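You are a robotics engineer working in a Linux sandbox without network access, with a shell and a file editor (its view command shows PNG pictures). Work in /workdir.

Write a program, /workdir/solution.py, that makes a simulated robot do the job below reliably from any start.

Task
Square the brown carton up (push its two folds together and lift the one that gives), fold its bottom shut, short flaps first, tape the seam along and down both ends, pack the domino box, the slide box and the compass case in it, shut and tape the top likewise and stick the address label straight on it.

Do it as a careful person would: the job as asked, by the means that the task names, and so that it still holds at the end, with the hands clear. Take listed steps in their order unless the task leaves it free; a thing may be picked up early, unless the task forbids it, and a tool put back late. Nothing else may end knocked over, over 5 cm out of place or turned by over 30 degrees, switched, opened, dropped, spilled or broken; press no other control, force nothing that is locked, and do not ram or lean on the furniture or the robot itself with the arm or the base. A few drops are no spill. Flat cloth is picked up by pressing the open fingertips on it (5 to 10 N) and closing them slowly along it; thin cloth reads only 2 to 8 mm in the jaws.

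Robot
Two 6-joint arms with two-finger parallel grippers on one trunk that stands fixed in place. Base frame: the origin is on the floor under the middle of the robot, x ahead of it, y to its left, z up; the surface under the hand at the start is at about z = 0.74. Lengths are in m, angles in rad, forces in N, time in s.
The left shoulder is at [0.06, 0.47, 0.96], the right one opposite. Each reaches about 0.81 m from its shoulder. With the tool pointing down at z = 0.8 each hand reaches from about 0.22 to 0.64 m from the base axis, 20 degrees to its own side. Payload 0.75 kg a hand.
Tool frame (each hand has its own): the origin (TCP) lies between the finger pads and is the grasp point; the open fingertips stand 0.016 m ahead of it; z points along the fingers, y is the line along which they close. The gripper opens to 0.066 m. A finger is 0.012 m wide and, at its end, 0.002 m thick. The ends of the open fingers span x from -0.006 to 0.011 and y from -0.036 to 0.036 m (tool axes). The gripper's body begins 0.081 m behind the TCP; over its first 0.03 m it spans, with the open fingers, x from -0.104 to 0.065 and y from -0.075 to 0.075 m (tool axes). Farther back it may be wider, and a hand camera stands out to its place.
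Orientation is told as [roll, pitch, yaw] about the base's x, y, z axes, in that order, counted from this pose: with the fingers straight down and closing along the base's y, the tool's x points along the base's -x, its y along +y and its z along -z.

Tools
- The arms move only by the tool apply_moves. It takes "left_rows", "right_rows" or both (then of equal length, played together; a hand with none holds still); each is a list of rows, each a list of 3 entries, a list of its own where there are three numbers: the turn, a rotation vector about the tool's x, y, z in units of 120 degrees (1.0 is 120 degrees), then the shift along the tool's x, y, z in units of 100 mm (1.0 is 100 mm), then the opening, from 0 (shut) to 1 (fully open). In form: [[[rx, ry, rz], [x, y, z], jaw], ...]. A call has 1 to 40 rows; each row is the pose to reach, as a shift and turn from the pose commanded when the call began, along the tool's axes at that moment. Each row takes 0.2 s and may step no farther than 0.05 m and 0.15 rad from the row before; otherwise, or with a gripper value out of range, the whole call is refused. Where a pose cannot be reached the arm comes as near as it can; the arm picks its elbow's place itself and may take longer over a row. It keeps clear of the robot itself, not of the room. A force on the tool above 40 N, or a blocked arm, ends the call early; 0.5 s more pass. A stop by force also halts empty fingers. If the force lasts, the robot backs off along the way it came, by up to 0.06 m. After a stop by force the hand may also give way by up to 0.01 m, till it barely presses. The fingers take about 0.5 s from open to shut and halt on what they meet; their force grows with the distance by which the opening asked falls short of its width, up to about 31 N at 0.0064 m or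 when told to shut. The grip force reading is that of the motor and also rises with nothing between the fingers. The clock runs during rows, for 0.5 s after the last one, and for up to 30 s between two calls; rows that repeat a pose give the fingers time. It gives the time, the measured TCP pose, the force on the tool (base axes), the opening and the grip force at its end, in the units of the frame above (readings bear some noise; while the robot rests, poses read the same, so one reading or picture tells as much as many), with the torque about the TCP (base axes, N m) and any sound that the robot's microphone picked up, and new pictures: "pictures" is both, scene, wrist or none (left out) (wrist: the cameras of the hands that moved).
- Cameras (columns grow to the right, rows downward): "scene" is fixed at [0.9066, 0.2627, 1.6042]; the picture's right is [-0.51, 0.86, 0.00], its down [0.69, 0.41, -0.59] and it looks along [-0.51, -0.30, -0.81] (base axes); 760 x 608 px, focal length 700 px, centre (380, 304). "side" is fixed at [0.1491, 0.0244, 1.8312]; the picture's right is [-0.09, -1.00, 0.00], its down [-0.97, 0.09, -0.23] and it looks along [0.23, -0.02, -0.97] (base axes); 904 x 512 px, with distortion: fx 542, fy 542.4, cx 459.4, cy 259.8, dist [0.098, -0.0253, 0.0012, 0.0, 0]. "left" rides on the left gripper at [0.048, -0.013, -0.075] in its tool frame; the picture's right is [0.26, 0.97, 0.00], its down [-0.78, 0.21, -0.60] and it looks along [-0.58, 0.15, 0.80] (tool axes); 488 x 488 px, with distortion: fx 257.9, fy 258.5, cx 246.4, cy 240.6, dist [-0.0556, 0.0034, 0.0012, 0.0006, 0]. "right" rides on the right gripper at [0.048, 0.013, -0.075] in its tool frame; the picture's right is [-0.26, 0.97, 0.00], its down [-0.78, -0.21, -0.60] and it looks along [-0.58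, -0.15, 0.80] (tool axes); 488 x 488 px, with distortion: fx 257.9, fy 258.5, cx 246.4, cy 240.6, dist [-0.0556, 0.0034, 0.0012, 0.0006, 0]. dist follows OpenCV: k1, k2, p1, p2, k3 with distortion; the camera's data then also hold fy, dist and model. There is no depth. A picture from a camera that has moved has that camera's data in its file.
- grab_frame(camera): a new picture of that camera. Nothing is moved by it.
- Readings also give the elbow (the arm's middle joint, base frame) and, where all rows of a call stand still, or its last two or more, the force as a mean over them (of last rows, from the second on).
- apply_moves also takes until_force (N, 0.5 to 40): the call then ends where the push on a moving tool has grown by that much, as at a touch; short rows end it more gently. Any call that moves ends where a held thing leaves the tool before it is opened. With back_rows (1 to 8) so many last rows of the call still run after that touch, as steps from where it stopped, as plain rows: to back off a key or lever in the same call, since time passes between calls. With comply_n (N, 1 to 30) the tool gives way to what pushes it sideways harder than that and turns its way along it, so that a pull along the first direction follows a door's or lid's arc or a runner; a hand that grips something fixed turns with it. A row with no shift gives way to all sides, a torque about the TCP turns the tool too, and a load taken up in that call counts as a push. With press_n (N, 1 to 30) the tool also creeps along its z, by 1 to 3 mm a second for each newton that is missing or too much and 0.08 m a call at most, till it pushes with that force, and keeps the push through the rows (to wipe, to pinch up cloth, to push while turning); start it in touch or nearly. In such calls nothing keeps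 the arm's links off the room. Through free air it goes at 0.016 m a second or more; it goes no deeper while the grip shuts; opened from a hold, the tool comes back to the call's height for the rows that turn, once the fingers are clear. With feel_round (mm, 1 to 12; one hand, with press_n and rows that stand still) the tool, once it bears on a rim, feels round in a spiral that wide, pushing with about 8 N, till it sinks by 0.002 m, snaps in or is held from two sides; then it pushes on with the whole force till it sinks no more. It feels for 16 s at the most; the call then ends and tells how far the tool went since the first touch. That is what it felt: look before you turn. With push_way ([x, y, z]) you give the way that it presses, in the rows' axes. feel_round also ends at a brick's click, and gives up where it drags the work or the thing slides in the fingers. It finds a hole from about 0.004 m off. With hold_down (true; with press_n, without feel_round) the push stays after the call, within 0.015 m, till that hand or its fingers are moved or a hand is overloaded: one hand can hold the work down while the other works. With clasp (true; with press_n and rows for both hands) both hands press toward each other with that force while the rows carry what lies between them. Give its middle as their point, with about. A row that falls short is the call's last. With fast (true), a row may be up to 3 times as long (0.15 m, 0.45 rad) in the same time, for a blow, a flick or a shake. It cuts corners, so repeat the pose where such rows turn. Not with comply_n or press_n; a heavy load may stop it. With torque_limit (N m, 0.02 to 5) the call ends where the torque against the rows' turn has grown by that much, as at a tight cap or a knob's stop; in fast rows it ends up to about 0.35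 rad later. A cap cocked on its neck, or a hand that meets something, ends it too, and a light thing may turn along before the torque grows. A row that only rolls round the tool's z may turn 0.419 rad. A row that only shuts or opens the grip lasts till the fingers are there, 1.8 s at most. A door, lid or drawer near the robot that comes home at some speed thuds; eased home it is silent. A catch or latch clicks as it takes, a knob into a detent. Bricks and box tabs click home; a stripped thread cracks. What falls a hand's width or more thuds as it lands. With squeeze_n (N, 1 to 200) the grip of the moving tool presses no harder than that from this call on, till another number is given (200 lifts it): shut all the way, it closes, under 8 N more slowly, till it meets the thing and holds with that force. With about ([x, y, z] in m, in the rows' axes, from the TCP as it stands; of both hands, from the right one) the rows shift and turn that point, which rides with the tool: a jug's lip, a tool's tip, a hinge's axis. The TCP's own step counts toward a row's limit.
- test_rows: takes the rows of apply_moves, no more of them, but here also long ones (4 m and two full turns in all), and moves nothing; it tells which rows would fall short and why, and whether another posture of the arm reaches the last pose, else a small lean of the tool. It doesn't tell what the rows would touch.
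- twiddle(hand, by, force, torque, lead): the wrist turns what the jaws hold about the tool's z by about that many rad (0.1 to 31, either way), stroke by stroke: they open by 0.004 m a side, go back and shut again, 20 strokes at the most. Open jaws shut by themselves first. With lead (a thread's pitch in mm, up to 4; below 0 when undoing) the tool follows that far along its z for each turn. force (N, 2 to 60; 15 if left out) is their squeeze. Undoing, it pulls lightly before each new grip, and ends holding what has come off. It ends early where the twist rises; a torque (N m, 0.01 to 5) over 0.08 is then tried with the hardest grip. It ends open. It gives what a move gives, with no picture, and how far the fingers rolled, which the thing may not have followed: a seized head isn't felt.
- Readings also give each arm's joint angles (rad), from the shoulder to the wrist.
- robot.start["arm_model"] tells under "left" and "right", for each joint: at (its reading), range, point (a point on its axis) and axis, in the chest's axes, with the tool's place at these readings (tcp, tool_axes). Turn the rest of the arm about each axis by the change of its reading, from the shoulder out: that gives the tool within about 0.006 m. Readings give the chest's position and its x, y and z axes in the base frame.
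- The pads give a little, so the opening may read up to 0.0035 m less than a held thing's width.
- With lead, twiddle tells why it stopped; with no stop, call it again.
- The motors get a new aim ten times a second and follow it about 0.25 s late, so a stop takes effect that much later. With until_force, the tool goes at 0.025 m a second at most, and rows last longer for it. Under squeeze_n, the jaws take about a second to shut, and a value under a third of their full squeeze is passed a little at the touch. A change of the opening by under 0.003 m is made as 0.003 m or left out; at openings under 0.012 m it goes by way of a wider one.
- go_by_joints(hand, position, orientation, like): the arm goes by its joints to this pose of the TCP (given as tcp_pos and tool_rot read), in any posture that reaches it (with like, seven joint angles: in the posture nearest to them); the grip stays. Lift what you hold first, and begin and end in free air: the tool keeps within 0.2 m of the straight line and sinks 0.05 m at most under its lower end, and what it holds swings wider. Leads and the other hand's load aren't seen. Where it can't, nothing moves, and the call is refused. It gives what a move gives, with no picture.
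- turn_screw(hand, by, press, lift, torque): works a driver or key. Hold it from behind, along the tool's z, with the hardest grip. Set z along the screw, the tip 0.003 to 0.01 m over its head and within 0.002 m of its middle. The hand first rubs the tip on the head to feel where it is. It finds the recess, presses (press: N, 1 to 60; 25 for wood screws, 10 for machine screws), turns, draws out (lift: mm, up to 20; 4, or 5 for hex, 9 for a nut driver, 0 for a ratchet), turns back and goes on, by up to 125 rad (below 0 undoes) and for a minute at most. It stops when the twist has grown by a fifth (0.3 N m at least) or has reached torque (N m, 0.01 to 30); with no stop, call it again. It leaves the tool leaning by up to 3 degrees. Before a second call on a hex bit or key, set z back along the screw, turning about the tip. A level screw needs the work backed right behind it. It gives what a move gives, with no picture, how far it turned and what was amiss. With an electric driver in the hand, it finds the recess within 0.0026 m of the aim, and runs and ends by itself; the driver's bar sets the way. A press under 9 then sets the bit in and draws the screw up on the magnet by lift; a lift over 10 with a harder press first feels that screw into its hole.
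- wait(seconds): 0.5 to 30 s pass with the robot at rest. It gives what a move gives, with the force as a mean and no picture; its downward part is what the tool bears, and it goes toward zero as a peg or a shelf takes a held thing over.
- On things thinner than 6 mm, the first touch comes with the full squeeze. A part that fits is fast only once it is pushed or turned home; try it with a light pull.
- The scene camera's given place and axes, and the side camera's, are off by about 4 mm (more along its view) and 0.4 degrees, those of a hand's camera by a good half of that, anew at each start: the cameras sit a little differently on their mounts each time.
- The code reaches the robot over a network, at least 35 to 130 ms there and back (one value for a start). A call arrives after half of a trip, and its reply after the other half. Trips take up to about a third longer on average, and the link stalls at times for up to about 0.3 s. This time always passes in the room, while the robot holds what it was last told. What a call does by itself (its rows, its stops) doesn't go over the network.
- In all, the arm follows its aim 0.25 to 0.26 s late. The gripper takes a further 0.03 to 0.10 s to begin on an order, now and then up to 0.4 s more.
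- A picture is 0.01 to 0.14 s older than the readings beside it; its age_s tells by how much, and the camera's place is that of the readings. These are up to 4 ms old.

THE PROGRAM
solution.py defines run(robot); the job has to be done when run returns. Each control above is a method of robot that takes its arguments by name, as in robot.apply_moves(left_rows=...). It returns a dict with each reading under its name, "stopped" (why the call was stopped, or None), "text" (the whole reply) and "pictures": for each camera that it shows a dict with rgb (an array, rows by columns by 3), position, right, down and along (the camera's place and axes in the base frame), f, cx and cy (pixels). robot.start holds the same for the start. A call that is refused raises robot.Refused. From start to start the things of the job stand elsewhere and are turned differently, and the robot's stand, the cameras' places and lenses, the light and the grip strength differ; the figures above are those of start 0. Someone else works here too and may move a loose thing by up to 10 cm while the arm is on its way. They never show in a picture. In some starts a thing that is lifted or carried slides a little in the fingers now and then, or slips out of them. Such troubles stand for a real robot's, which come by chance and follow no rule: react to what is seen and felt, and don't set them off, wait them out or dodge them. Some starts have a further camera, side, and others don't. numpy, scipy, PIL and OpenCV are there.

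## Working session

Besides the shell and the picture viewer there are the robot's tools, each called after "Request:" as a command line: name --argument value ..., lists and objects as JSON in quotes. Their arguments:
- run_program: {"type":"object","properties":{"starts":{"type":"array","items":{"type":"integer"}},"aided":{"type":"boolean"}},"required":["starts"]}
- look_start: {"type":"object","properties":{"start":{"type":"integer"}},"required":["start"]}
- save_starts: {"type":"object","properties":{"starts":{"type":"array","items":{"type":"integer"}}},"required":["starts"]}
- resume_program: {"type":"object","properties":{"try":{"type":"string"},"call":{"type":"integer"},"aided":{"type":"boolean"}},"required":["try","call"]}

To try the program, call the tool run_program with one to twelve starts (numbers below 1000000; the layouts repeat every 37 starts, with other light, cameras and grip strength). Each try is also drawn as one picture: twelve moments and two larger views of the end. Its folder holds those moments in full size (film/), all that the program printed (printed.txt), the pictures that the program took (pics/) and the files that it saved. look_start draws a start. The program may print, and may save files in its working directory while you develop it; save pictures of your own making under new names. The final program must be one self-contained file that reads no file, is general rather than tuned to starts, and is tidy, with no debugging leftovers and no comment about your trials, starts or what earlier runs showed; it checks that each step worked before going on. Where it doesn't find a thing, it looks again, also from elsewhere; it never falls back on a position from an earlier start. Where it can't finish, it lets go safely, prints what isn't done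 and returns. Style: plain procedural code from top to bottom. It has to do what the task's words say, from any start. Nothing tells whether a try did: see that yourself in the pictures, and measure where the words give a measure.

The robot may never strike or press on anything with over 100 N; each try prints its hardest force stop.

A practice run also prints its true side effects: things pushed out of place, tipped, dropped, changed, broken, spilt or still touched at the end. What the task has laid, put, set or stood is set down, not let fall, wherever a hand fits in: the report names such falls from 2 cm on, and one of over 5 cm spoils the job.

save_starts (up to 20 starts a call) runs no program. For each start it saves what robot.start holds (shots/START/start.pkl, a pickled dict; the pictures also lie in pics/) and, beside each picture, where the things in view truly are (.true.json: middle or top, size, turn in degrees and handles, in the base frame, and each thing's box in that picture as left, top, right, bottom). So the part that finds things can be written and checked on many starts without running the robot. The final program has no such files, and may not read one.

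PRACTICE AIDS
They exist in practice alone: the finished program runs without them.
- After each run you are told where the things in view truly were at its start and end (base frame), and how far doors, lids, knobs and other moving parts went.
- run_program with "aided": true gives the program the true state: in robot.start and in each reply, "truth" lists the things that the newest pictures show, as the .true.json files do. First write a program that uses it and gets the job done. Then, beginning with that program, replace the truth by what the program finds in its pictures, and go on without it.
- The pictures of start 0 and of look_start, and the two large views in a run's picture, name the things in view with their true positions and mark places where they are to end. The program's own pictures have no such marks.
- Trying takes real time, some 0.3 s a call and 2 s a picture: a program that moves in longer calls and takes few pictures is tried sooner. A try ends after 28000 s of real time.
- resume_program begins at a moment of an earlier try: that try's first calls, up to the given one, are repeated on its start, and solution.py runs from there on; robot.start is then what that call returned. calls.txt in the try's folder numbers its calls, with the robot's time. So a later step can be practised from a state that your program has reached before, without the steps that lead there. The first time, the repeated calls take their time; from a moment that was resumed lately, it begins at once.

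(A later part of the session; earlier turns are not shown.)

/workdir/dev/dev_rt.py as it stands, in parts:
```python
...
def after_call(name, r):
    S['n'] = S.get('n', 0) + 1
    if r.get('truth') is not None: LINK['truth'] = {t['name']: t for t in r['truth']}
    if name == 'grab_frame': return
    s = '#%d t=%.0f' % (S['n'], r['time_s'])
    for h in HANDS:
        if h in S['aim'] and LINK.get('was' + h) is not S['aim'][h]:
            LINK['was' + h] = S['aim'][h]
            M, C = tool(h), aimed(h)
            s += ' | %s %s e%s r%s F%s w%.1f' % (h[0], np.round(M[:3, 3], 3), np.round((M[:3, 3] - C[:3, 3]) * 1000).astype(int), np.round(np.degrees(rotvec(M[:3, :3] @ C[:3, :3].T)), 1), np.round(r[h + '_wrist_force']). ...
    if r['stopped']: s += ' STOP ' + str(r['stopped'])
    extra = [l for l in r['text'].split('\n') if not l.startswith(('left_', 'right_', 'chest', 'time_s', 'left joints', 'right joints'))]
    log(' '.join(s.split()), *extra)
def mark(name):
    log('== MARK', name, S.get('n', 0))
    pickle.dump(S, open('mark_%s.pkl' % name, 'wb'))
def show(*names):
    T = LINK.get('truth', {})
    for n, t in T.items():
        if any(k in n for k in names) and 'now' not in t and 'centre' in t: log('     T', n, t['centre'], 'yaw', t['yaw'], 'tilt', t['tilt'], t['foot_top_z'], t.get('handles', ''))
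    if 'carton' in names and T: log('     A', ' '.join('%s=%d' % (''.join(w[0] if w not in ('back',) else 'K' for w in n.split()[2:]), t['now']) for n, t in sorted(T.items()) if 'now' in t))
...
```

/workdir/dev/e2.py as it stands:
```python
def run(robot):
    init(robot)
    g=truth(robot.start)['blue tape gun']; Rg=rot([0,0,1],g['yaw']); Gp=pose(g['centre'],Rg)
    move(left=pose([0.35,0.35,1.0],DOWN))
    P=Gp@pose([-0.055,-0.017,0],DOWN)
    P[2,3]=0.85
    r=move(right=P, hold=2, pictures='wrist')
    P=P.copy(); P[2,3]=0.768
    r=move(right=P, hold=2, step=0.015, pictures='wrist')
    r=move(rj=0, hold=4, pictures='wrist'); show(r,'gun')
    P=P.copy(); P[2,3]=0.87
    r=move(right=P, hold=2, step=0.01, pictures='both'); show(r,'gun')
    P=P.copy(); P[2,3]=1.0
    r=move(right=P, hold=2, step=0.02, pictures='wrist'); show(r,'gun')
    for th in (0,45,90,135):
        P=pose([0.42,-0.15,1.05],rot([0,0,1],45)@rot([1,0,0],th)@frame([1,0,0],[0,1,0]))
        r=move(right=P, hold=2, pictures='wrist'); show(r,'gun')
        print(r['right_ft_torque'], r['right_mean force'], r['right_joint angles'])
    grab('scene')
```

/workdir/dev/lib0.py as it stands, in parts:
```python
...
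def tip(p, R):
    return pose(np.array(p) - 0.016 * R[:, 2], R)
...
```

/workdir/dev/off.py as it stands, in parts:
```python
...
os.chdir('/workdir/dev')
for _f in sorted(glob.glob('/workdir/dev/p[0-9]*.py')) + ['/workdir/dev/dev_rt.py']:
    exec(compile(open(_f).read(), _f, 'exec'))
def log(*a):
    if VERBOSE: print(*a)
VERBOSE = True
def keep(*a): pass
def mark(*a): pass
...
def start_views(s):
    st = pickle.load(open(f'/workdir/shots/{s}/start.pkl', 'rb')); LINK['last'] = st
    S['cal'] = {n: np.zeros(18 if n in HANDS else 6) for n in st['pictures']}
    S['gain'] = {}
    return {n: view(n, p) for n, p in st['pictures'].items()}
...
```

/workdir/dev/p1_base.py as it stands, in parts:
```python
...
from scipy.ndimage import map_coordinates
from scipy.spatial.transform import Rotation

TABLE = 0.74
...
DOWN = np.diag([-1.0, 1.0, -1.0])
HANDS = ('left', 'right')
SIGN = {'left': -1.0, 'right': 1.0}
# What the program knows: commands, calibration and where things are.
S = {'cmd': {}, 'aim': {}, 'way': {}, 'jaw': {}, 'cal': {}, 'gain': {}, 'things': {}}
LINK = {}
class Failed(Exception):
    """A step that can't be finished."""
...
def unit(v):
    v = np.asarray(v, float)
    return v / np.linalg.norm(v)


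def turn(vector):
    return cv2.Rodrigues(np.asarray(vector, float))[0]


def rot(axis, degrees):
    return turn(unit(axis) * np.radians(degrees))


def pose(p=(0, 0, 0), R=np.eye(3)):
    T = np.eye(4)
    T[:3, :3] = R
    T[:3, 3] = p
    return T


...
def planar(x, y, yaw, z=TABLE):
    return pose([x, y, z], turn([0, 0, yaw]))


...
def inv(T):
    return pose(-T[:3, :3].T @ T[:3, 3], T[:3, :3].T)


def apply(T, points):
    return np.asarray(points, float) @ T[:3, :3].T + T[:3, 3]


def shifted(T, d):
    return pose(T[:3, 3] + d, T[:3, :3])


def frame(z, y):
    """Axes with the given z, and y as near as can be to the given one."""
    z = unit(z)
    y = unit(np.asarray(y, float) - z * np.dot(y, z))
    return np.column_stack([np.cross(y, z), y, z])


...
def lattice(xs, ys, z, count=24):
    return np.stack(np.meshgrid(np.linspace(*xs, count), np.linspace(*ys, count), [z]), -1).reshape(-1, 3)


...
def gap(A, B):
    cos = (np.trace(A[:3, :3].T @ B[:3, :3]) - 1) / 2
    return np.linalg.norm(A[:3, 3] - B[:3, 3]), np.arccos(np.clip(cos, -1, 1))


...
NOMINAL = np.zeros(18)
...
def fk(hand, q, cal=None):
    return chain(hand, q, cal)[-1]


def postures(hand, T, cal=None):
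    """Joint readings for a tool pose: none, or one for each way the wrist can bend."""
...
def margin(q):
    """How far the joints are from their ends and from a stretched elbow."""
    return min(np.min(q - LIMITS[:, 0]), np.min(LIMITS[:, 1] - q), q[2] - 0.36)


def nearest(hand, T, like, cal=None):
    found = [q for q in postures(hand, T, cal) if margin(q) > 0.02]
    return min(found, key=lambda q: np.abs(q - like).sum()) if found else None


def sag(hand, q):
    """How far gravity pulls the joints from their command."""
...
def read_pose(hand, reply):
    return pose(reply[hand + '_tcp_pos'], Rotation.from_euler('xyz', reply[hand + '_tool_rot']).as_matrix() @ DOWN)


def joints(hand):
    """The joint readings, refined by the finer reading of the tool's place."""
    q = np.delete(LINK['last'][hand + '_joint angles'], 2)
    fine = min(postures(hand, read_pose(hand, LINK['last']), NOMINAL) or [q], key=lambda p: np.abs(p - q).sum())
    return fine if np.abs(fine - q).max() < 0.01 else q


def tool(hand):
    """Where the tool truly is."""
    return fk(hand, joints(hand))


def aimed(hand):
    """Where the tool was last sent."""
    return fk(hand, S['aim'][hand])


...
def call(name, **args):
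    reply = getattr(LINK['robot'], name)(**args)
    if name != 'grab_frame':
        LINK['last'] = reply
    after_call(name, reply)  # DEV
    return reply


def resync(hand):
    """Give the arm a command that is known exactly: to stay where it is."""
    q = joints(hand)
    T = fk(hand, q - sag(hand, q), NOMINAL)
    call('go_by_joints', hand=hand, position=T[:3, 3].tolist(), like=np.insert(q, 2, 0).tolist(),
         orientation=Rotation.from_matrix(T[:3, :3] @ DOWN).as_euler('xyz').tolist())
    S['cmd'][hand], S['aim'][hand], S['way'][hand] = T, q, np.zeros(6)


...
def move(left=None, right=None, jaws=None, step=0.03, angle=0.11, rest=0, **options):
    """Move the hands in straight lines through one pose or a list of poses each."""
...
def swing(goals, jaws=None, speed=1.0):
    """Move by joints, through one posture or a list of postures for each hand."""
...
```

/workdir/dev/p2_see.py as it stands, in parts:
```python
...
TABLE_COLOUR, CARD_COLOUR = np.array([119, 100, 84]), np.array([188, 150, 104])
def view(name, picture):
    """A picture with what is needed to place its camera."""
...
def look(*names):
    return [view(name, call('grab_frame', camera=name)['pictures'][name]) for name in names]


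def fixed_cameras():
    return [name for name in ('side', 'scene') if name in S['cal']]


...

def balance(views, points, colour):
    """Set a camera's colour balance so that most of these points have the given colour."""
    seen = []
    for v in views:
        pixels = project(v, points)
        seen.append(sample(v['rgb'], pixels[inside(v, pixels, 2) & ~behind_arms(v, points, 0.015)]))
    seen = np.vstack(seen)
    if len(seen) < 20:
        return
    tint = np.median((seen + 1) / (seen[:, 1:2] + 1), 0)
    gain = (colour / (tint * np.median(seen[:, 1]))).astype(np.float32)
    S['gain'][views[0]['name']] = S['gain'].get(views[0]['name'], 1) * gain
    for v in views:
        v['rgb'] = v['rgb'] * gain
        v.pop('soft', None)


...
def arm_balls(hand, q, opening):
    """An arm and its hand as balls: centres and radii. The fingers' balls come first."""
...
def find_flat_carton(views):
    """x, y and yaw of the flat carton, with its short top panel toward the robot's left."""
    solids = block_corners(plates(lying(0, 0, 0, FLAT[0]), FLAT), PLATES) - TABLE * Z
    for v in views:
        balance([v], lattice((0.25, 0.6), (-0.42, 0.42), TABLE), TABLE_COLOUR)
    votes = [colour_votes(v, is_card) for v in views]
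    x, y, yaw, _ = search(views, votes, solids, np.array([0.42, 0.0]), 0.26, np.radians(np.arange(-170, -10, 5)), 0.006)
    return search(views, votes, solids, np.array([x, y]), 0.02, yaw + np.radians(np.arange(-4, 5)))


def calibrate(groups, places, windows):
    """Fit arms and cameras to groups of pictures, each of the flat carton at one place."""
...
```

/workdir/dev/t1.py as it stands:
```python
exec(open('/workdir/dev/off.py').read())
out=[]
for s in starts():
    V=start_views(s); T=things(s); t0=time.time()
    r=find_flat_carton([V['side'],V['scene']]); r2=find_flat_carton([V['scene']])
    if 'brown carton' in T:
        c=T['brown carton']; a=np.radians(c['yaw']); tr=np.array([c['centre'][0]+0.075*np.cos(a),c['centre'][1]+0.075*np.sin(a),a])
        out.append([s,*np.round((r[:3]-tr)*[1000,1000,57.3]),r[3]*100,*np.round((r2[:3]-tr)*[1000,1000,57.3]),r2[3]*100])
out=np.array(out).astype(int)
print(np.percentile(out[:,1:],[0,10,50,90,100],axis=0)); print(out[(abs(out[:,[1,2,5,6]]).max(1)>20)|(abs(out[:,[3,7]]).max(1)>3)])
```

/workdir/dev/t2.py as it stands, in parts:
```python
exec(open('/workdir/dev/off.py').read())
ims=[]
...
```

View /workdir/tmp/a.png

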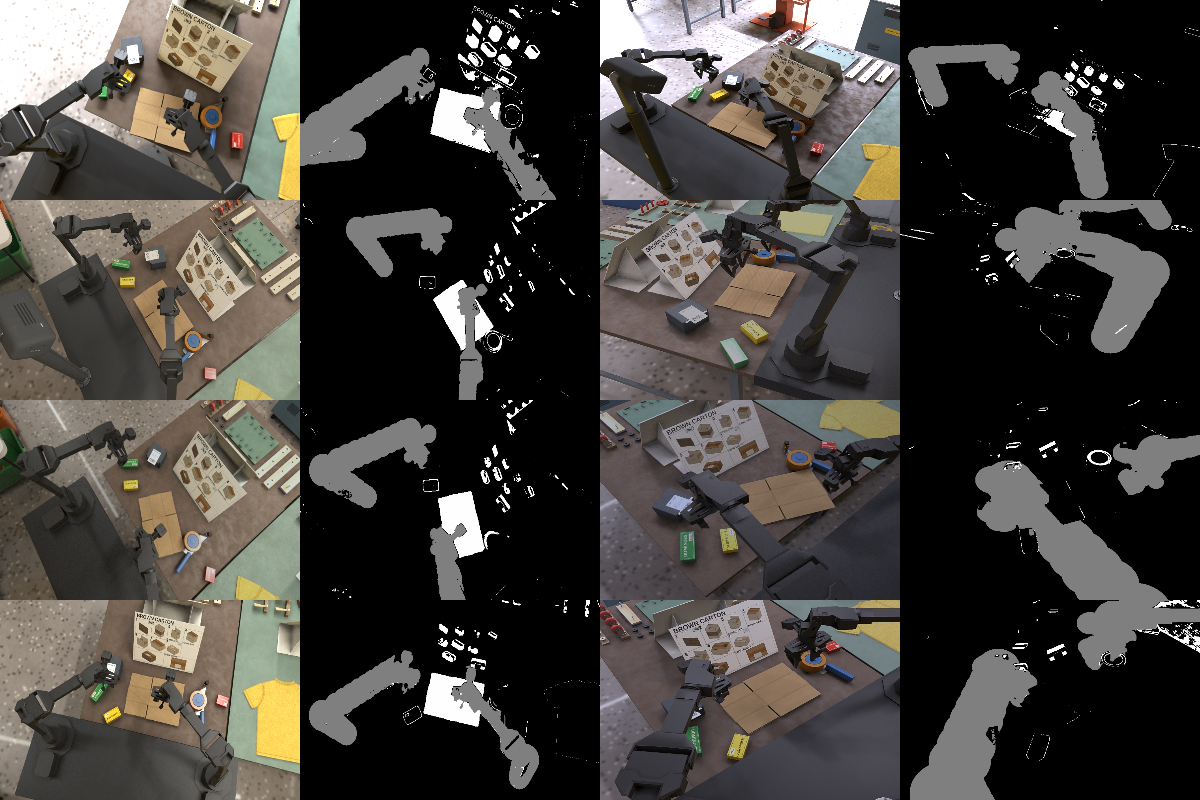

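```bash
cd /workdir/dev; python3 - <<'EOF'
s=open('p2_see.py').read()
s=s.replace('''def balance(views, points, colour):
    """Set a camera's colour balance so that most of these points have the given colour."""''','''def balance(views, points, colour, rank=50):
    """Set a camera's colour balance so that these points, at that rank of yellowness, have the given colour."""''')
s=s.replace('''    seen = np.vstack(seen)
    if len(seen) < 20:
        return
    tint = np.median((seen + 1) / (seen[:, 1:2] + 1), 0)
    gain = (colour / (tint * np.median(seen[:, 1]))).astype(np.float32)
''','''    seen = np.vstack(seen) + 1
    seen = seen[(seen[:, 0] > 1.03 * seen[:, 1]) & (seen[:, 1] > seen[:, 2])]
    if len(seen) < 20:
        return
    seen = seen[np.argsort(seen[:, 1] / seen[:, 2])][len(seen) * (rank - 20) // 100:len(seen) * (rank + 20) // 100]
    gain = (colour / (np.median(seen / seen[:, 1:2], 0) * np.median(seen[:, 1]))).astype(np.float32)
''')
s=s.replace("lattice((0.25, 0.6), (-0.42, 0.42), TABLE), TABLE_COLOUR)","lattice((0.25, 0.65), (-0.5, 0.45), TABLE, 40), TABLE_COLOUR, 30)")
open('p2_see.py','w').write(s)
EOF
python3 t1.py; grep -h -o "leaflet[^}]*}" ../shots/*/pics/000_s*.true.json | head -3; grep -l leaflet -r ../runs ../shots ../start0 2>/dev/null | head; cat ../runs/008_start9/calls.txt | head -5
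```

```text
[[-10.   -9.   -2.   59.  -12.  -22.   -1.   57. ]
 [ -4.   -4.8  -1.   65.4  -7.6 -12.4  -1.   69.4]
 [  0.    2.    0.   77.    2.   -1.    0.   88. ]
 [  5.    7.8   1.   84.    8.    9.8   1.   95. ]
 [ 10.   15.    2.   93.   30.   19.    3.   96. ]]
[[   28    -1     2     1    65    11   -22     1    69]
 [40006     2     7     0    59    30    19     3    65]]
leaflet", "centre": [0.697, 0.05, 0.873], "size": [0.42, 0.193, 0.265], "yaw": -88.0, "tilt": 0, "foot_top_z": [0.74, 1.005], "box": [55, 0, 378, 266]}
leaflet", "centre": [0.697, 0.05, 0.873], "size": [0.42, 0.193, 0.265], "yaw": -88.0, "tilt": 0, "foot_top_z": [0.74, 1.005], "box": [454, 332, 739, 527]}
../shots/41/pics/000_side.true.json
../shots/41/pics/000_scene.true.json
../shots/41/pics/000_right.true.json
../shots/41/pics/000_left.true.json
1 2.8 s apply_moves
2 4.4 s go_by_joints
3 5.2 s apply_moves
4 6.8 s go_by_joints
5 7.6 s apply_moves
```

```bash
cd /workdir/dev; cat > p3_plan.py <<'EOF'


# ---------------------------------------------------------------- planning

FURNITURE = [(pose([0.7, 0, TABLE - 0.1]), np.array([0.6, 1.2, 0.1])),
             (pose([0, 0, 0.73]), np.array([0.175, 0.7, 0.1]))]


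def obstacles(skip=()):
    """Poses and half sizes of the blocks that the arms keep off."""
    blocks = [] if 'table' in skip else list(FURNITURE)
    for name, (poses, halves) in S['things'].items():
        if name not in skip:
            blocks += zip(poses, halves)
    return np.array([T for T, _ in blocks]), np.array([half for _, half in blocks])


def distances(centres, radii, blocks):
    poses, halves = blocks
    d = np.abs(np.einsum('nbi,bij->nbj', centres[:, None] - poses[:, :3, 3], poses[:, :3, :3])) - halves
    return np.linalg.norm(np.maximum(d, 0), axis=2) + np.minimum(d.max(2), 0) - radii[:, None]


def loaded_balls(hand, q, jaw=None):
    centres, radii = arm_balls(hand, q, 0.066 * (S['jaw'][hand] if jaw is None else jaw))
    if hand in S['load']:
        load = S['load'][hand]
        return np.vstack([centres, apply(fk(hand, q), load[:, :3])]), np.r_[radii, load[:, 3]]
    return centres, radii


def clearance(hand, q, blocks, jaw=None, other=None, first=0):
    """Least distance of an arm, from its ball number `first` on, to the blocks and the other arm's balls."""
    centres, radii = loaded_balls(hand, q, jaw)
    least = distances(centres[first:], radii[first:], blocks).min()
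    if other is not None:
        least = min(least, np.min(cdist(centres, other[0]) - radii[:, None] - other[1]) - 0.005)
    return least


def other_arm(hand):
    other = HANDS[hand == 'left']
    return loaded_balls(other, S['aim'][other])


def travel(hand, goal, jaw=None, room=0.02, skip=()):
    """Bring an arm to a posture on a way that is clear of everything known."""
    start, blocks, other = S['aim'][hand], obstacles(skip), other_arm(hand)
    wide = max(S['jaw'][hand], jaw or 0)
    nodes = [start, goal]
    ends = [clearance(hand, q, blocks, wide, other) for q in nodes]
    for q in (start, goal):
        T = fk(hand, q)
        for way in (Z, -T[:3, 2], unit(Z - X), unit(Z - SIGN[hand] * Y)):
            nodes += [nearest(hand, shifted(T, d * way), q) for d in (0.04, 0.09, 0.16)]
    rng = np.random.default_rng(0)
    for t in rng.random(40):
        nodes.append(np.r_[rng.uniform([-0.2, -0.7, 0.7], [1.1, 0.3, 1.9]), (start + t * (goal - start))[3:]])
    nodes = np.array(nodes[:2] + [q for q in nodes[2:] if q is not None and clearance(hand, q, blocks, wide, other) > room])

    def free(a, b):
        count = int(np.max(np.abs(b - a) * [40, 40, 35, 15, 18, 10])) + 2
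        for t in np.linspace(0, 1, count + 1)[1:-1]:
            q = a + t * (b - a)
            need = min(room, *(end - 0.002 + 0.05 * np.abs(q - node).max() for end, node in zip(ends, nodes)))
            if clearance(hand, q, blocks, wide, other) < need:
                return False
        return True

    cost, checked = cdist(*[nodes * [2, 2, 2, 1, 1, 0.5]] * 2) + 0.1, set()
    while True:
        lengths, before = dijkstra(cost, indices=0, return_predecessors=True)
        if np.isinf(lengths[1]):
            raise Failed('no clear way for the %s arm' % hand)
        way = [1]
        while way[0] != 0:
            way.insert(0, before[way[0]])
        for leg in zip(way, way[1:]):
            if leg not in checked and not free(*nodes[list(leg)]):
                cost[leg] = 0
                break
            checked.add(leg)
        else:
            break
    if not swing({hand: list(nodes[way[1:]])}, None if jaw is None else {hand: jaw}):
        raise Failed('the %s arm was stopped on its way' % hand)
    if np.abs(joints(hand) - goal).max() > 0.3:
        log('POSTURE', joints(hand), goal)  # DEV
        resync(hand, goal)


def reach(hand, T, jaw=None, **options):
    """Travel to a tool pose, in the posture nearest to the present one."""
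    q = nearest(hand, T, S['aim'][hand])
    if q is None:
        raise Failed('the %s arm does not reach' % hand)
    travel(hand, q, jaw, **options)


def park(*hands):
    for hand in hands or HANDS:
        travel(hand, np.array([0.15, -0.35, 1.65, 0, 1.6, 0.15]), None if hand in S['load'] else 1)


def camera_on(hand, eye, target, up):
    """Tool pose that lets the hand's camera look from eye at target, seen above the fingers."""
    camera = pose(eye, frame(np.asarray(target) - eye, -np.asarray(up, float)) @ rot(X, -14))
    return camera @ inv(S['mount'][hand])
EOF
cat > p4_start.py <<'EOF'


# -------------------------------------------------------------- getting ready

def begin(robot):
    LINK.update(robot=robot, last=robot.start)
    for name, picture in robot.start['pictures'].items():
        S['cal'][name] = np.zeros(18 if name in HANDS else 6)
    for hand in HANDS:
        S['mount'][hand] = view(hand, robot.start['pictures'][hand])['told']
        S['jaw'][hand] = 1.0
        resync(hand)
    S['things']['board'] = ([pose([0.74, 0, 0.84], rot(Y, 30))], [np.array([0.07, 0.4, 0.2])])
    S['things']['unknown'] = ([pose([0.5, 0, TABLE])], [np.array([0.3, 0.7, 0.08])])


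def survey_postures(hand, target, count):
    """Postures that show the target to the hand's camera and differ as much as can be."""
    rng, blocks, other, found = np.random.default_rng(1), obstacles(), other_arm(hand), []
    while len(found) < 150:
        eye = target + rng.uniform([-0.2, -0.22, 0.17], [0.12, 0.22, 0.36])
        T = camera_on(hand, eye, target + rng.uniform(-0.05, 0.05, 3) * [1, 1, 0], rng.normal(size=3))
        found += [q for q in postures(hand, T) if margin(q) > 0.2 and q[4] > 0.35 and abs(q[3]) < 1.7
                  and clearance(hand, q, blocks, 1, other) > 0.025]
    found = np.array(found)
    spaced = found / found.std(0)
    chosen = [0]
    while len(chosen) < count:
        chosen.append(cdist(spaced, spaced[chosen]).min(1).argmax())
    return sorted(found[chosen], key=lambda q: q[5] + q[3])


def learn_arms():
    """Find the flat carton and calibrate both arms and all cameras on it."""
    park()
    fixed = look(*fixed_cameras())
    place = find_flat_carton(fixed)
    views = list(fixed)
    face = apply(planar(*place[:3]), lattice((-0.14, 0.14), (-0.08, 0.08), 0.008))
    for v in fixed:
        balance([v], face, CARD_COLOUR)
    for hand in HANDS:
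        own = []
        for q in survey_postures(hand, np.r_[place[:2], TABLE], 11):
            travel(hand, q)
            own += look(hand)
        park(hand)
        balance(own, face, CARD_COLOUR)
        views += own
    places, spread, counts = calibrate([views], [place[:3]], [40, 30, 20, 10, 5, 3, 3])
    log(place, places, counts.T, *[np.r_[np.degrees(S['cal'][h][:6]), S['cal'][h][6:9] * 1000] for h in HANDS], sep='\n')  # DEV
    S['flat'] = places[0]
    return views
EOF
python3 - <<'EOF'
s=open('p1_base.py').read()
s=s.replace("from scipy.spatial.transform","from scipy.sparse.csgraph import dijkstra\nfrom scipy.spatial.distance import cdist\nfrom scipy.spatial.transform")
s=s.replace("'things': {}}","'mount': {}, 'things': {}, 'load': {}}")
s=s.replace('''def resync(hand):
    """Give the arm a command that is known exactly: to stay where it is."""
    q = joints(hand)
''','''def resync(hand, q=None):
    """Give the arm a command that is known exactly: this posture, or to stay where it is."""
    q = joints(hand) if q is None else q
''')
open('p1_base.py','w').write(s)
s=open('dev_rt.py').read()
s=s.replace("def log(*a):\n    with open('log.txt', 'a') as f: print(*a, file=f)","def log(*a, **k):\n    with open('log.txt', 'a') as f: print(*a, file=f, **k)")
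open('dev_rt.py','w').write(s)
s=open('off.py').read()
s=s.replace("def log(*a):\n    if VERBOSE: print(*a)","def log(*a, **k):\n    if VERBOSE: print(*a, **k)")
open('off.py','w').write(s)
EOF
cat > build.py <<'EOF'
"""build.py EXP [RUN MARK]: solution.py from the parts, an experiment and a saved state"""
import sys, glob, base64, pickle, zlib
d='/workdir/dev/'
src=''.join(open(f).read() for f in sorted(glob.glob(d+'p[0-9]*.py')))+open(d+'dev_rt.py').read()+'\n\n'+open(d+sys.argv[1]).read()
blob=None
if len(sys.argv)>2:
    run=glob.glob('/workdir/runs/%s_*'%sys.argv[2])[0] if '_' not in sys.argv[2] else '/workdir/runs/'+sys.argv[2]
    raw=open(run+'/mark_%s.pkl'%sys.argv[3],'rb').read(); blob=base64.b64encode(zlib.compress(raw)).decode()
    print('resume',run.split('/')[-1],'call',pickle.loads(raw)['n'])
src+='''

RESUME = %r
def run(robot):
    import zlib
    try:
        if RESUME:
            S.update(pickle.loads(zlib.decompress(base64.b64decode(RESUME)))); LINK.update(robot=robot, last=robot.start)
            if 'left_tcp_pos' not in robot.start: LINK['last'] = S['last']
        else: begin(robot)
        experiment(robot)
    except Exception:
        log(traceback.format_exc()); print(traceback.format_exc()[-600:])
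''' % blob
compile(src,'s','exec'); open('/workdir/solution.py','w').write(src)
EOF
python3 - <<'EOF'
s=open('/workdir/dev/dev_rt.py').read()
s=s.replace("    pickle.dump(S, open('mark_","    S['last'] = {k: v for k, v in LINK['last'].items() if k not in ('pictures', 'truth')}\n    pickle.dump(S, open('mark_")
open('/workdir/dev/dev_rt.py','w').write(s)
EOF
cat > x1.py <<'EOF'
def experiment(robot):
    views=learn_arms(); keep('views',[{k:(x.astype(np.float16) if k=='rgb' else x) for k,x in v.items() if k!='soft'} for v in views])
    look('side'); show('brown carton','gun','box','case','label','leaf')
    move(jaws={'left':1,'right':1}); mark('cal')
EOF
cat > sim.py <<'EOF'
"""dry run: a kinematic stand-in for the robot"""
exec(open('/workdir/dev/off.py').read())
class Fake:
    def __init__(s, start):
        s.start=start; s.t=0; s.q={h:np.delete(start[h+'_joint angles'],2) for h in HANDS}; s.cmd={h:read_pose(h,start) for h in HANDS}; s.jaw={h:1 for h in HANDS}
    def reply(s):
        r={'time_s':s.t,'stopped':None,'text':'','pictures':s.start['pictures']}
        for h in HANDS:
            q=s.q[h]+sag(h,s.q[h]); T=fk(h,q,NOMINAL)
            r.update({h+'_joint angles':np.insert(q,2,0),h+'_tcp_pos':T[:3,3],h+'_tool_rot':Rotation.from_matrix(T[:3,:3]@DOWN).as_euler('xyz'),h+'_width':0.066*s.jaw[h],h+'_wrist_force':np.zeros(3),h+'_mean force':np.zeros(3),h+'_gripper_force':0})
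        return r
    def go_by_joints(s,hand,position,orientation,like):
        T=pose(position,Rotation.from_euler('xyz',orientation).as_matrix()@DOWN); s.cmd[hand]=T; s.q[hand]=nearest(hand,T,np.delete(like,2),NOMINAL); s.t+=0.7; return s.reply()
    def apply_moves(s,**k):
        for h in HANDS:
            if h+'_rows' in k:
                B=P=s.cmd[h]
                for r,p,j in k[h+'_rows']:
                    T=B@pose(np.array(p)/10,turn(np.array(r)*np.radians(120))); d,a=gap(P,T); P=T
                    assert d<=0.05 and a<=0.15,(d,a)
                    q=nearest(h,T,s.q[h],NOMINAL)
                    if q is None: print('unreachable row',h)
                    else: s.q[h]=q
                    s.jaw[h]=j
                s.cmd[h]=P; n=len(k[h+'_rows'])
        s.t+=0.2*n+0.5; return s.reply()
    def wait(s,seconds): s.t+=seconds; return s.reply()
    def grab_frame(s,camera): return {'pictures':s.start['pictures']}
def fake(st): return Fake(pickle.load(open(f'/workdir/shots/{st}/start.pkl','rb')))
def fake_at(run,name):
    S.update(pickle.load(open(glob.glob(f'/workdir/runs/{run}*/mark_{name}.pkl')[0],'rb')))
    st=pickle.load(open('/workdir/shots/0/start.pkl','rb')); st.update(S['last']); r=Fake(st); r.cmd=dict(S['cmd']); r.jaw=dict(S['jaw']); LINK.update(robot=r,last=st); return r
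EOF
cat > t5.py <<'EOF'
exec(open('/workdir/dev/sim.py').read())
r=fake(9); begin(r); t0=time.time(); park(); print(tool('left'))
for h in HANDS:
    for q in survey_postures(h,np.array([0.45,0,0.74]),11): travel(h,q)
    park(h)
print(time.time()-t0)
EOF
python3 t5.py | cut -c1-150; python3 build.py x1.py
```

```text
#1 t=1 
#2 t=1 | l [0.464 0.336 1.008] e[0 0 0] r[-0. -0. -0.] F[0 0 0] w66.0 
#3 t=3 | l [0.343 0.428 1.15 ] e[-4 1 1] r[ 0.1 -0.3 -0. ] F[0 0 0] w66.0 | r [ 0.338 -0.096 0.977] e[0 0 0] r[ 0. -0. -0.] F[0 0 0] w66.0 
#4 t=7 | r [ 0.343 -0.428 1.15 ] e[-4 -1 1] r[-0.1 -0.3 -0. ] F[0 0 0] w66.0 
[[-0.9705  0.0045  0.2411  0.3431]
 [-0.0041  0.9994 -0.0348  0.4279]
 [-0.2412 -0.0348 -0.9699  1.15  ]
 [ 0.      0.      0.      1.    ]]
#5 t=14 | l [0.421 0.065 0.898] e[-2 1 -9] r[ 0.9 0.5 -0.3] F[0 0 0] w66.0 
#6 t=17 | l [0.303 0.172 0.989] e[-1 2 3] r[-0.3 -0.2 -0. ] F[0 0 0] w66.0 
#7 t=20 | l [ 0.303 -0.058 0.962] e[-1 -1 -6] r[ 0.5 0.2 -0.1] F[0 0 0] w66.0 
#8 t=22 | l [0.291 0.084 0.937] e[0 2 4] r[-0.5 -0.1 0. ] F[0 0 0] w66.0 
#9 t=25 | l [0.46 0.073 1.006] e[ 1 -1 -5] r[ 0.3 0.4 -0. ] F[0 0 0] w66.0 
#10 t=28 | l [0.309 0.15 0.982] e[-2 1 3] r[-0.4 -0.2 0.1] F[0 0 0] w66.0 
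#11 t=30 | l [0.453 0.134 0.883] e[ 1 0 -4] r[ 0.1 0.4 -0. ] F[0 0 0] w66.0 
#12 t=32 | l [0.496 0.155 0.952] e[ 1 1 -5] r[0.3 0.4 0.1] F[0 0 0] w66.0 
#13 t=36 | l [ 0.308 -0.03 1.003] e[-1 1 5] r[-0.4 -0.2 -0. ] F[0 0 0] w66.0 
#14 t=39 | l [0.514 0.045 0.95 ] e[ 1 0 -6] r[0.2 0.5 0.2] F[0 0 0] w66.0 
#15 t=42 | l [0.437 0.169 0.951] e[-1 2 4] r[-0.1 -0.4 0.2] F[0 0 0] w66.0 
#16 t=47 | l [0.345 0.428 1.155] e[-2 1 6] r[-0. -1. 0.] F[0 0 0] w66.0 
#17 t=55 | r [0.298 0.086 0.921] e[-1 2 -5] r[-0.4 -0.1 0.3] F[0 0 0] w66.0 
#18 t=57 | r [ 0.33 -0.046 0.939] e[ 0 -2 4] r[ 0.4 -0.1 0. ] F[0 0 0] w66.0 
#19 t=60 | r [ 0.481 -0.101 0.941] e[ 1 0 -5] r[-0.2 0.4 0. ] F[0 0 0] w66.0 
#20 t=63 | r [ 0.528 -0.137 0.929] e[ 1 0 -5] r[-0.1 0.5 -0.1] F[0 0 0] w66.0 
#21 t=65 | r [ 0.305 -0.15 1.007] e[-1 -1 3] r[ 0.4 -0.3 0. ] F[0 0 0] w66.0 
#22 t=70 | r [ 0.412 -0.158 0.962] e[-1 -1 -8] r[-0.4 1.1 -0.3] F[0 0 0] w66.0 
#23 t=72 | r [ 0.33 -0.004 0.941] e[ 0 2 -4] r[-0.2 0.1 0. ] F[0 0 0] w66.0 
#24 t=73 | r [ 0.316 -0.159 0.986] e[-1 -2 3] r[ 0.3 -0.4 -0.2] F[0 0 0] w66.0 
#25 t=76 | r [0.319 0.031 0.905] e[ 0 1 -5] r[-0.4 0. -0. ] F[0 0 0] w66.0 
#26 t=78 | r [ 0.489 -0.022 0.863] e[ 0 -1 -6] r[-0.2 0.4 0. ] F[0 0 0] w66.0 
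#27 t=80 | r [ 0.491 -0.125 0.908] e[-1 -1 5] r[ 0.3 -0.3 0. ] F[0 0 0] w66.0 
#28 t=85 | r [ 0.343 -0.428 1.15 ] e[-4 -1 1] r[-0.1 -0.3 -0. ] F[0 0 0] w66.0 
1.0873699188232422
```

Request:
run_program --starts '[9]' --aided true

```text
start 9: the program ran to its end; ended at 94 s after 54 calls; force stops 0; side effects: none; picture: runs/009_start9/film.png
truly, at the start (base frame, m): brown carton middle [0.45, 0.067, 0.742], turned -90.0 degrees; domino box middle [0.402, 0.382, 0.758], turned 126.0 degrees; brown carton inside top [0.408, 0.067, 0.818], turned -90.0 degrees; slide box middle [0.284, 0.271, 0.758], turned -89.0 degrees; compass case middle [0.492, -0.448, 0.755], turned -164.0 degrees; address label middle [0.526, 0.308, 0.815], turned -90.0 degrees; brown carton back bottom flap middle [0.364, -0.082, 0.751], turned to 0.0 degrees (shut 90.0, open 0.0); label feeder middle [0.561, 0.307, 0.777], turned -90.0 degrees; brown carton back wall middle [0.45, -0.082, 0.751], turned to 178.0 degrees (shut 90.0, open 0.0); brown carton front bottom flap middle [0.364, 0.067, 0.742], turned to 0.0 degrees (shut 90.0, open 0.0); brown carton back top flap middle [0.536, -0.082, 0.751], turned to 0.0 degrees (shut 90.0, open 0.0); brown carton left bottom flap middle [0.368, 0.103, 0.748], turned to 0.0 degrees (shut 90.0, open 0.0); blue tape gun middle [0.454, -0.304, 0.769], turned 10.0 degrees; brown carton left wall middle [0.45, 0.103, 0.748], turned to 2.0 degrees (shut 90.0, open 0.0); brown carton front top flap middle [0.536, 0.067, 0.742], turned to 0.0 degrees (shut 90.0, open 0.0); brown carton left top flap middle [0.532, 0.103, 0.748], turned to 0.0 degrees (shut 90.0, open 0.0)
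truly, at the end (base frame, m): brown carton middle [0.45, 0.067, 0.742], turned -90.0 degrees; domino box middle [0.402, 0.382, 0.758], turned 126.0 degrees; brown carton inside top [0.408, 0.067, 0.818], turned -90.0 degrees; slide box middle [0.284, 0.271, 0.758], turned -89.0 degrees; compass case middle [0.492, -0.448, 0.755], turned -164.0 degrees; address label middle [0.526, 0.308, 0.815], turned -90.0 degrees; blue tape gun middle [0.454, -0.304, 0.769], turned 10.0 degrees
truly, parts that move: brown carton back bottom flap turns from 90 (shut) to 0 (open) degrees: 0 at the start, 0 to 0 on the way, 0 at the end; brown carton back wall turns from 90 (shut) to 0 (open) degrees: 178 at the start, 178 to 178 on the way, 178 at the end; brown carton front bottom flap turns from 90 (shut) to 0 (open) degrees: 0 at the start, 0 to 0 on the way, 0 at the end; brown carton back top flap turns from 90 (shut) to 0 (open) degrees: 0 at the start, 0 to 0 on the way, 0 at the end; brown carton left bottom flap turns from 90 (shut) to 0 (open) degrees: 0 at the start, 0 to 0 on the way, 0 at the end; brown carton left wall turns from 90 (shut) to 0 (open) degrees: 2 at the start, 2 to 2 on the way, 2 at the end; brown carton front top flap turns from 90 (shut) to 0 (open) degrees: 0 at the start, 0 to 0 on the way, 0 at the end; brown carton left top flap turns from 90 (shut) to 0 (open) degrees: 0 at the start, 0 to 0 on the way, 0 at the end
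```

```bash
cd /workdir; cut -c1-170 runs/009_start9/log.txt; tail -3 runs/009_start9/calls.txt; ls runs/009_start9 runs/009_start9/pics | head -50
```

```text
#1 t=1
#2 t=2 | l [0.464 0.336 1.008] e[0 0 0] r[-0. 0. -0.] F[-1 1 -1] w65.9
#3 t=4 | l [0.345 0.427 1.15 ] e[-1 0 1] r[-0. -0.6 0.3] F[ 2 -1 2] w65.9 | r [ 0.339 -0.095 0.987] e[0 0 0] r[-0. 0. 0.] F[ 0 0 -1] w65.9
#4 t=7 | r [ 0.345 -0.427 1.151] e[-2 0 3] r[ 0.1 -0.2 0.2] F[3 1 3] w65.9
#7 t=15 | l [0.421 0.062 0.909] e[0 0 2] r[0.3 0. 0.2] F[ 0 -1 1] w65.9
#9 t=18 | l [0.303 0.168 0.988] e[0 0 2] r[-0.3 0.3 0.1] F[ 1 -3 1] w65.9
#11 t=21 | l [ 0.302 -0.059 0.968] e[0 1 0] r[-0.1 0. -0.4] F[-2 8 -1] w65.9
#13 t=24 | l [0.29 0.081 0.934] e[1 0 1] r[-0.2 -0. 0.4] F[-1 -4 -1] w65.9
#15 t=26 | l [0.459 0.074 1.012] e[2 3 1] r[ 0.4 -0.4 0.1] F[-6 4 -3] w65.9
#17 t=30 | l [0.311 0.147 0.98 ] e[2 0 1] r[ 0.1 -0.2 -0.2] F[ 3 -3 1] w65.9
#19 t=32 | l [0.45 0.135 0.886] e[ 0 3 -1] r[ 0.5 -0.2 0.1] F[-4 2 0] w65.9
#21 t=34 | l [0.494 0.155 0.957] e[ 0 2 -1] r[ 0.2 -0.1 0.5] F[-8 3 0] w65.9
#23 t=39 | l [ 0.306 -0.032 0.997] e[-1 0 -1] r[ 0. 0.5 -0.1] F[ 2 -6 1] w65.9
#25 t=41 | l [0.514 0.046 0.957] e[3 3 1] r[ 0.1 -0.4 0.1] F[-6 5 -2] w65.9
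#27 t=44 | l [0.436 0.165 0.947] e[ 1 -1 -1] r[ 0.2 -0.3 -0.5] F[ 4 -1 -2] w65.9
#29 t=50 | l [0.346 0.427 1.149] e[0 1 0] r[-0.2 -0.5 0.1] F[ 0 0 -2] w65.9
#30 t=58 | r [0.286 0.082 0.934] e[-3 0 1] r[ 0.4 0.4 -0.1] F[-2 -6 0] w65.9
#32 t=60 | r [ 0.322 -0.049 0.941] e[0 3 0] r[ 0.1 0.3 -0.5] F[ 1 4 -2] w65.9
#34 t=61 | r [0.386 0.01 0.891] e[-1 0 0] r[ 0.1 -0.1 0.3] F[-2 -5 1] w65.9
#36 t=64 | r [ 0.48 -0.099 0.999] e[ 2 -3 -3] r[-0.4 0.2 -0. ] F[ 1 0 -2] w65.9
#38 t=68 | r [ 0.324 -0.022 0.982] e[-1 3 1] r[ 0.8 -0.1 0.3] F[ 1 -1 0] w65.9
#40 t=71 | r [ 0.37 -0.146 1.015] e[ 1 -1 0] r[-0.3 -0.2 0.1] F[4 2 1] w65.9
#42 t=73 | r [0.341 0.004 0.91 ] e[-2 1 -2] r[0.1 0.6 0. ] F[-2 -4 0] w65.9
#44 t=76 | r [ 0.313 -0.165 0.99 ] e[1 1 0] r[-0.1 -0.3 0.1] F[3 3 1] w65.9
#46 t=79 | r [ 0.494 -0.136 0.906] e[ 1 -1 0] r[-0.4 -0.4 -0.1] F[-4 0 0] w65.9
#48 t=81 | r [ 0.487 -0.028 0.977] e[-3 2 -3] r[0. 0.5 0.4] F[ 1 2 -1] w65.9
#50 t=84 | r [ 0.454 -0.103 0.88 ] e[ 0 1 -2] r[-0.3 -0. 0.5] F[ 5 3 -1] w65.9
#52 t=90 | r [ 0.347 -0.425 1.151] e[0 2 2] r[ 0.1 -0.6 0.1] F[ 2 0 -1] w65.9
(np.float64(0.448), np.float64(-0.002), np.float64(-1.5707963267948966), np.float32(0.8319297))
[[ 0.4458 -0.0067 -1.5742]]
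[[165 128  72  87  85  81  83 108  64  88 105  81  91 101 101  86  77  96  98  86 119  86  78  66]
 [184 151  74  98  90  96  85 118  77 105 126  83  98 107 102  93  95  98 117  93 123 105  97  68]]
[-0.9537  0.566  -0.1348  3.5109  0.6612 -0.1636 -0.0406  4.6075  1.2218]
[ 0.2627  0.3988  0.1063 -0.6779 -0.0282 -0.3812 -2.5791 -0.603   0.2033]
     T brown carton [0.45, 0.067, 0.742] yaw -90.0 tilt 0 [0.74, 0.743] 
     T domino box [0.402, 0.382, 0.758] yaw 126.0 tilt 0 [0.74, 0.776] 
     T slide box [0.284, 0.271, 0.758] yaw -89.0 tilt 0 [0.74, 0.776] 
     T compass case [0.492, -0.448, 0.755] yaw -164.0 tilt 0 [0.74, 0.77] 
     T address label [0.526, 0.308, 0.815] yaw -90.0 tilt 0 [0.814, 0.816] 
     T blue tape gun [0.454, -0.304, 0.769] yaw 10.0 tilt 0 [0.74, 0.798] [[0.365, -0.337, 0.769]]
#54 t=94 | l [0.343 0.427 1.155] e[-2 2 6] r[ 0. -1. 0.3] F[ 0 -1 0] w65.9 | r [ 0.344 -0.426 1.151] e[0 1 3] r[-0. -0.6 0.1] F[1 0 0] w65.9
== MARK cal 54
52 90.3 s apply_moves
53 93.3 s grab_frame
54 94.0 s apply_moves
runs/009_start9:
calls.txt
film
film.png
keep_052_views.pkl
log.txt
mark_cal.pkl
pics
printed.txt
solution.py

runs/009_start9/pics:
000_left.json
000_left.png
000_right.json
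000_right.png
000_scene.json
000_scene.png
000_side.json
000_side.png
006_side.json
006_side.png
007_scene.json
007_scene.png
010_left.json
010_left.png
012_left.json
012_left.png
015_left.json
015_left.png
017_left.json
017_left.png
019_left.json
019_left.png
022_left.json
022_left.png
024_left.json
024_left.png
026_left.json
026_left.png
029_left.json
029_left.png
031_left.json
031_left.png
034_left.json
034_left.png
039_right.json
039_right.png
041_right.json
041_right.png
```

```bash
cd /workdir/dev; cat >> p3_plan.py <<'EOF'


def settle(within=0.0015, tries=3, **goals):
    """Correct the commands until the hands truly are at these poses."""
    for _ in range(tries):
        errors = {hand: T[:3, 3] - tool(hand)[:3, 3] for hand, T in goals.items()}
        fixes = {hand: shifted(aimed(hand), np.clip(e, -0.01, 0.01)) for hand, e in errors.items() if np.abs(e).max() > within}
        if not fixes:
            break
        move(**fixes)
EOF
cat > x2.py <<'EOF'
def lean(F, side, deg, housing_in=True):
    """closing axis along the fold; the hand leans outward (to the side) by deg"""
    z=-Z*np.cos(np.radians(deg))-side*F[:3,0]*np.sin(np.radians(deg))
    R=frame(z,F[:3,1])
    if (R[:,0]@F[:3,0]*side>0)!=housing_in: R=R@rot(Z,180)
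    return R
def experiment(robot):
    F=planar(*S['flat']); del S['things']['unknown']
    half=(LENGTH+BREADTH)/2
    L=lambda x,z,d: tip(apply(F,[x,0,z]),lean(F,-1,d)); Rr=lambda x,z,d: tip(apply(F,[x,0,z]),lean(F,1,d))
    reach('left',L(-half-0.012,0.1,5),0.9); reach('right',Rr(half+0.016,0.1,10),0.9)
    move(L(-half-0.012,0.02,5),Rr(half+0.016,0.02,10)); settle(left=L(-half-0.012,0.02,5),right=Rr(half+0.016,0.02,10))
    move(L(-half-0.012,-0.002,5),Rr(half+0.016,0.004,10),step=0.006); settle(right=Rr(half+0.016,0.004,10))
    look('left','right'); move(jaws={'left':0.9}); mark('down')
    hinge=-half-0.0065+LENGTH
    def arc(t,pre):
        t=np.radians(t); return Rr(hinge+0.15*np.cos(t)+0.007-pre, max(0.004,0.15*np.sin(t)-0.004), 10+20*min(1,t))
    move(right=arc(2,0.015),step=0.005); look('right'); show('brown carton')
    for a,b in ((2,10),(10,20),(20,40),(40,60),(60,90)):
        move(L(-half-0.012,-0.002,max(5,b-45)),[arc(t,0.015) for t in np.linspace(a,b,5)[1:]],step=0.006); look('scene'); show('brown carton')
    move(jaws={'left':0.9}); mark('up')
    move(right=shifted(aimed('right'),0.08*F[:3,0]),step=0.008); look('scene'); show('brown carton')
    call('wait',seconds=10); look('scene'); show('brown carton')
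EOF
python3 build.py x2.py 009 cal
```

```text
resume 009_start9 call 54
```

Request:
resume_program --try "009_start9" --call 54 --aided true

```text
start 9: the program ran to its end; ended at 134 s after 27 calls; force stops 0; side effects: none; picture: runs/010_start9/film.png
truly, at the start (base frame, m): brown carton middle [0.45, 0.067, 0.742], turned -90.0 degrees; domino box middle [0.402, 0.382, 0.758], turned 126.0 degrees; brown carton inside top [0.408, 0.067, 0.818], turned -90.0 degrees; slide box middle [0.284, 0.271, 0.758], turned -89.0 degrees; compass case middle [0.492, -0.448, 0.755], turned -164.0 degrees; address label middle [0.526, 0.308, 0.815], turned -90.0 degrees; brown carton back bottom flap middle [0.364, -0.082, 0.751], turned to 0.0 degrees (shut 90.0, open 0.0); label feeder middle [0.561, 0.307, 0.777], turned -90.0 degrees; brown carton back wall middle [0.45, -0.082, 0.751], turned to 178.0 degrees (shut 90.0, open 0.0); brown carton front bottom flap middle [0.364, 0.067, 0.742], turned to 0.0 degrees (shut 90.0, open 0.0); brown carton back top flap middle [0.536, -0.082, 0.751], turned to 0.0 degrees (shut 90.0, open 0.0); brown carton left bottom flap middle [0.368, 0.103, 0.748], turned to 0.0 degrees (shut 90.0, open 0.0); blue tape gun middle [0.454, -0.304, 0.769], turned 10.0 degrees; brown carton left wall middle [0.45, 0.103, 0.748], turned to 2.0 degrees (shut 90.0, open 0.0); brown carton front top flap middle [0.536, 0.067, 0.742], turned to 0.0 degrees (shut 90.0, open 0.0); brown carton left top flap middle [0.532, 0.103, 0.748], turned to 0.0 degrees (shut 90.0, open 0.0)
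truly, at the end (base frame, m): brown carton middle [0.471, 0.083, 0.742], turned -85.0 degrees; domino box middle [0.402, 0.382, 0.758], turned 126.0 degrees; brown carton inside top [0.429, 0.079, 0.818], turned -85.0 degrees; slide box middle [0.284, 0.271, 0.758], turned -89.0 degrees; compass case middle [0.492, -0.448, 0.755], turned -164.0 degrees; address label middle [0.528, 0.314, 0.815], turned -92.0 degrees; brown carton left wall middle [0.468, 0.118, 0.748], turned to 2.0 degrees (shut 90.0, open 0.0); brown carton left bottom flap middle [0.385, 0.11, 0.748], turned to 0.1 degrees (shut 90.0, open 0.0); brown carton left top flap middle [0.55, 0.126, 0.748], turned to 0.2 degrees (shut 90.0, open 0.0); blue tape gun middle [0.454, -0.304, 0.769], turned 10.0 degrees; brown carton front bottom flap middle [0.385, 0.075, 0.742], turned to 0.2 degrees (shut 90.0, open 0.0); brown carton front top flap middle [0.557, 0.091, 0.742], turned to 0.2 degrees (shut 90.0, open 0.0); label feeder middle [0.563, 0.313, 0.777], turned -92.0 degrees; brown carton right wall middle [0.488, -0.101, 0.744], turned to 2.0 degrees (shut 90.0, open 0.0); brown carton right bottom flap middle [0.406, -0.109, 0.744], turned to -0.1 degrees (shut 90.0, open 0.0); brown carton right top flap middle [0.57, -0.093, 0.744], turned to 0.0 degrees (shut 90.0, open 0.0)
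truly, parts that move: brown carton back bottom flap turns from 90 (shut) to 0 (open) degrees: 0 at the start, 0 to 0 on the way, 0 at the end; brown carton back wall turns from 90 (shut) to 0 (open) degrees: 178 at the start, 178 to 178 on the way, 178 at the end; brown carton front bottom flap turns from 90 (shut) to 0 (open) degrees: 0 at the start, 0 to 0.2 on the way, 0.2 at the end; brown carton back top flap turns from 90 (shut) to 0 (open) degrees: 0 at the start, 0 to 0 on the way, 0 at the end; brown carton left bottom flap turns from 90 (shut) to 0 (open) degrees: 0 at the start, 0 to 0.1 on the way, 0.1 at the end; brown carton left wall turns from 90 (shut) to 0 (open) degrees: 2 at the start, 2 to 2 on the way, 2 at the end; brown carton front top flap turns from 90 (shut) to 0 (open) degrees: 0 at the start, 0 to 0.2 on the way, 0.2 at the end; brown carton left top flap turns from 90 (shut) to 0 (open) degrees: 0 at the start, 0 to 0.2 on the way, 0.2 at the end
```

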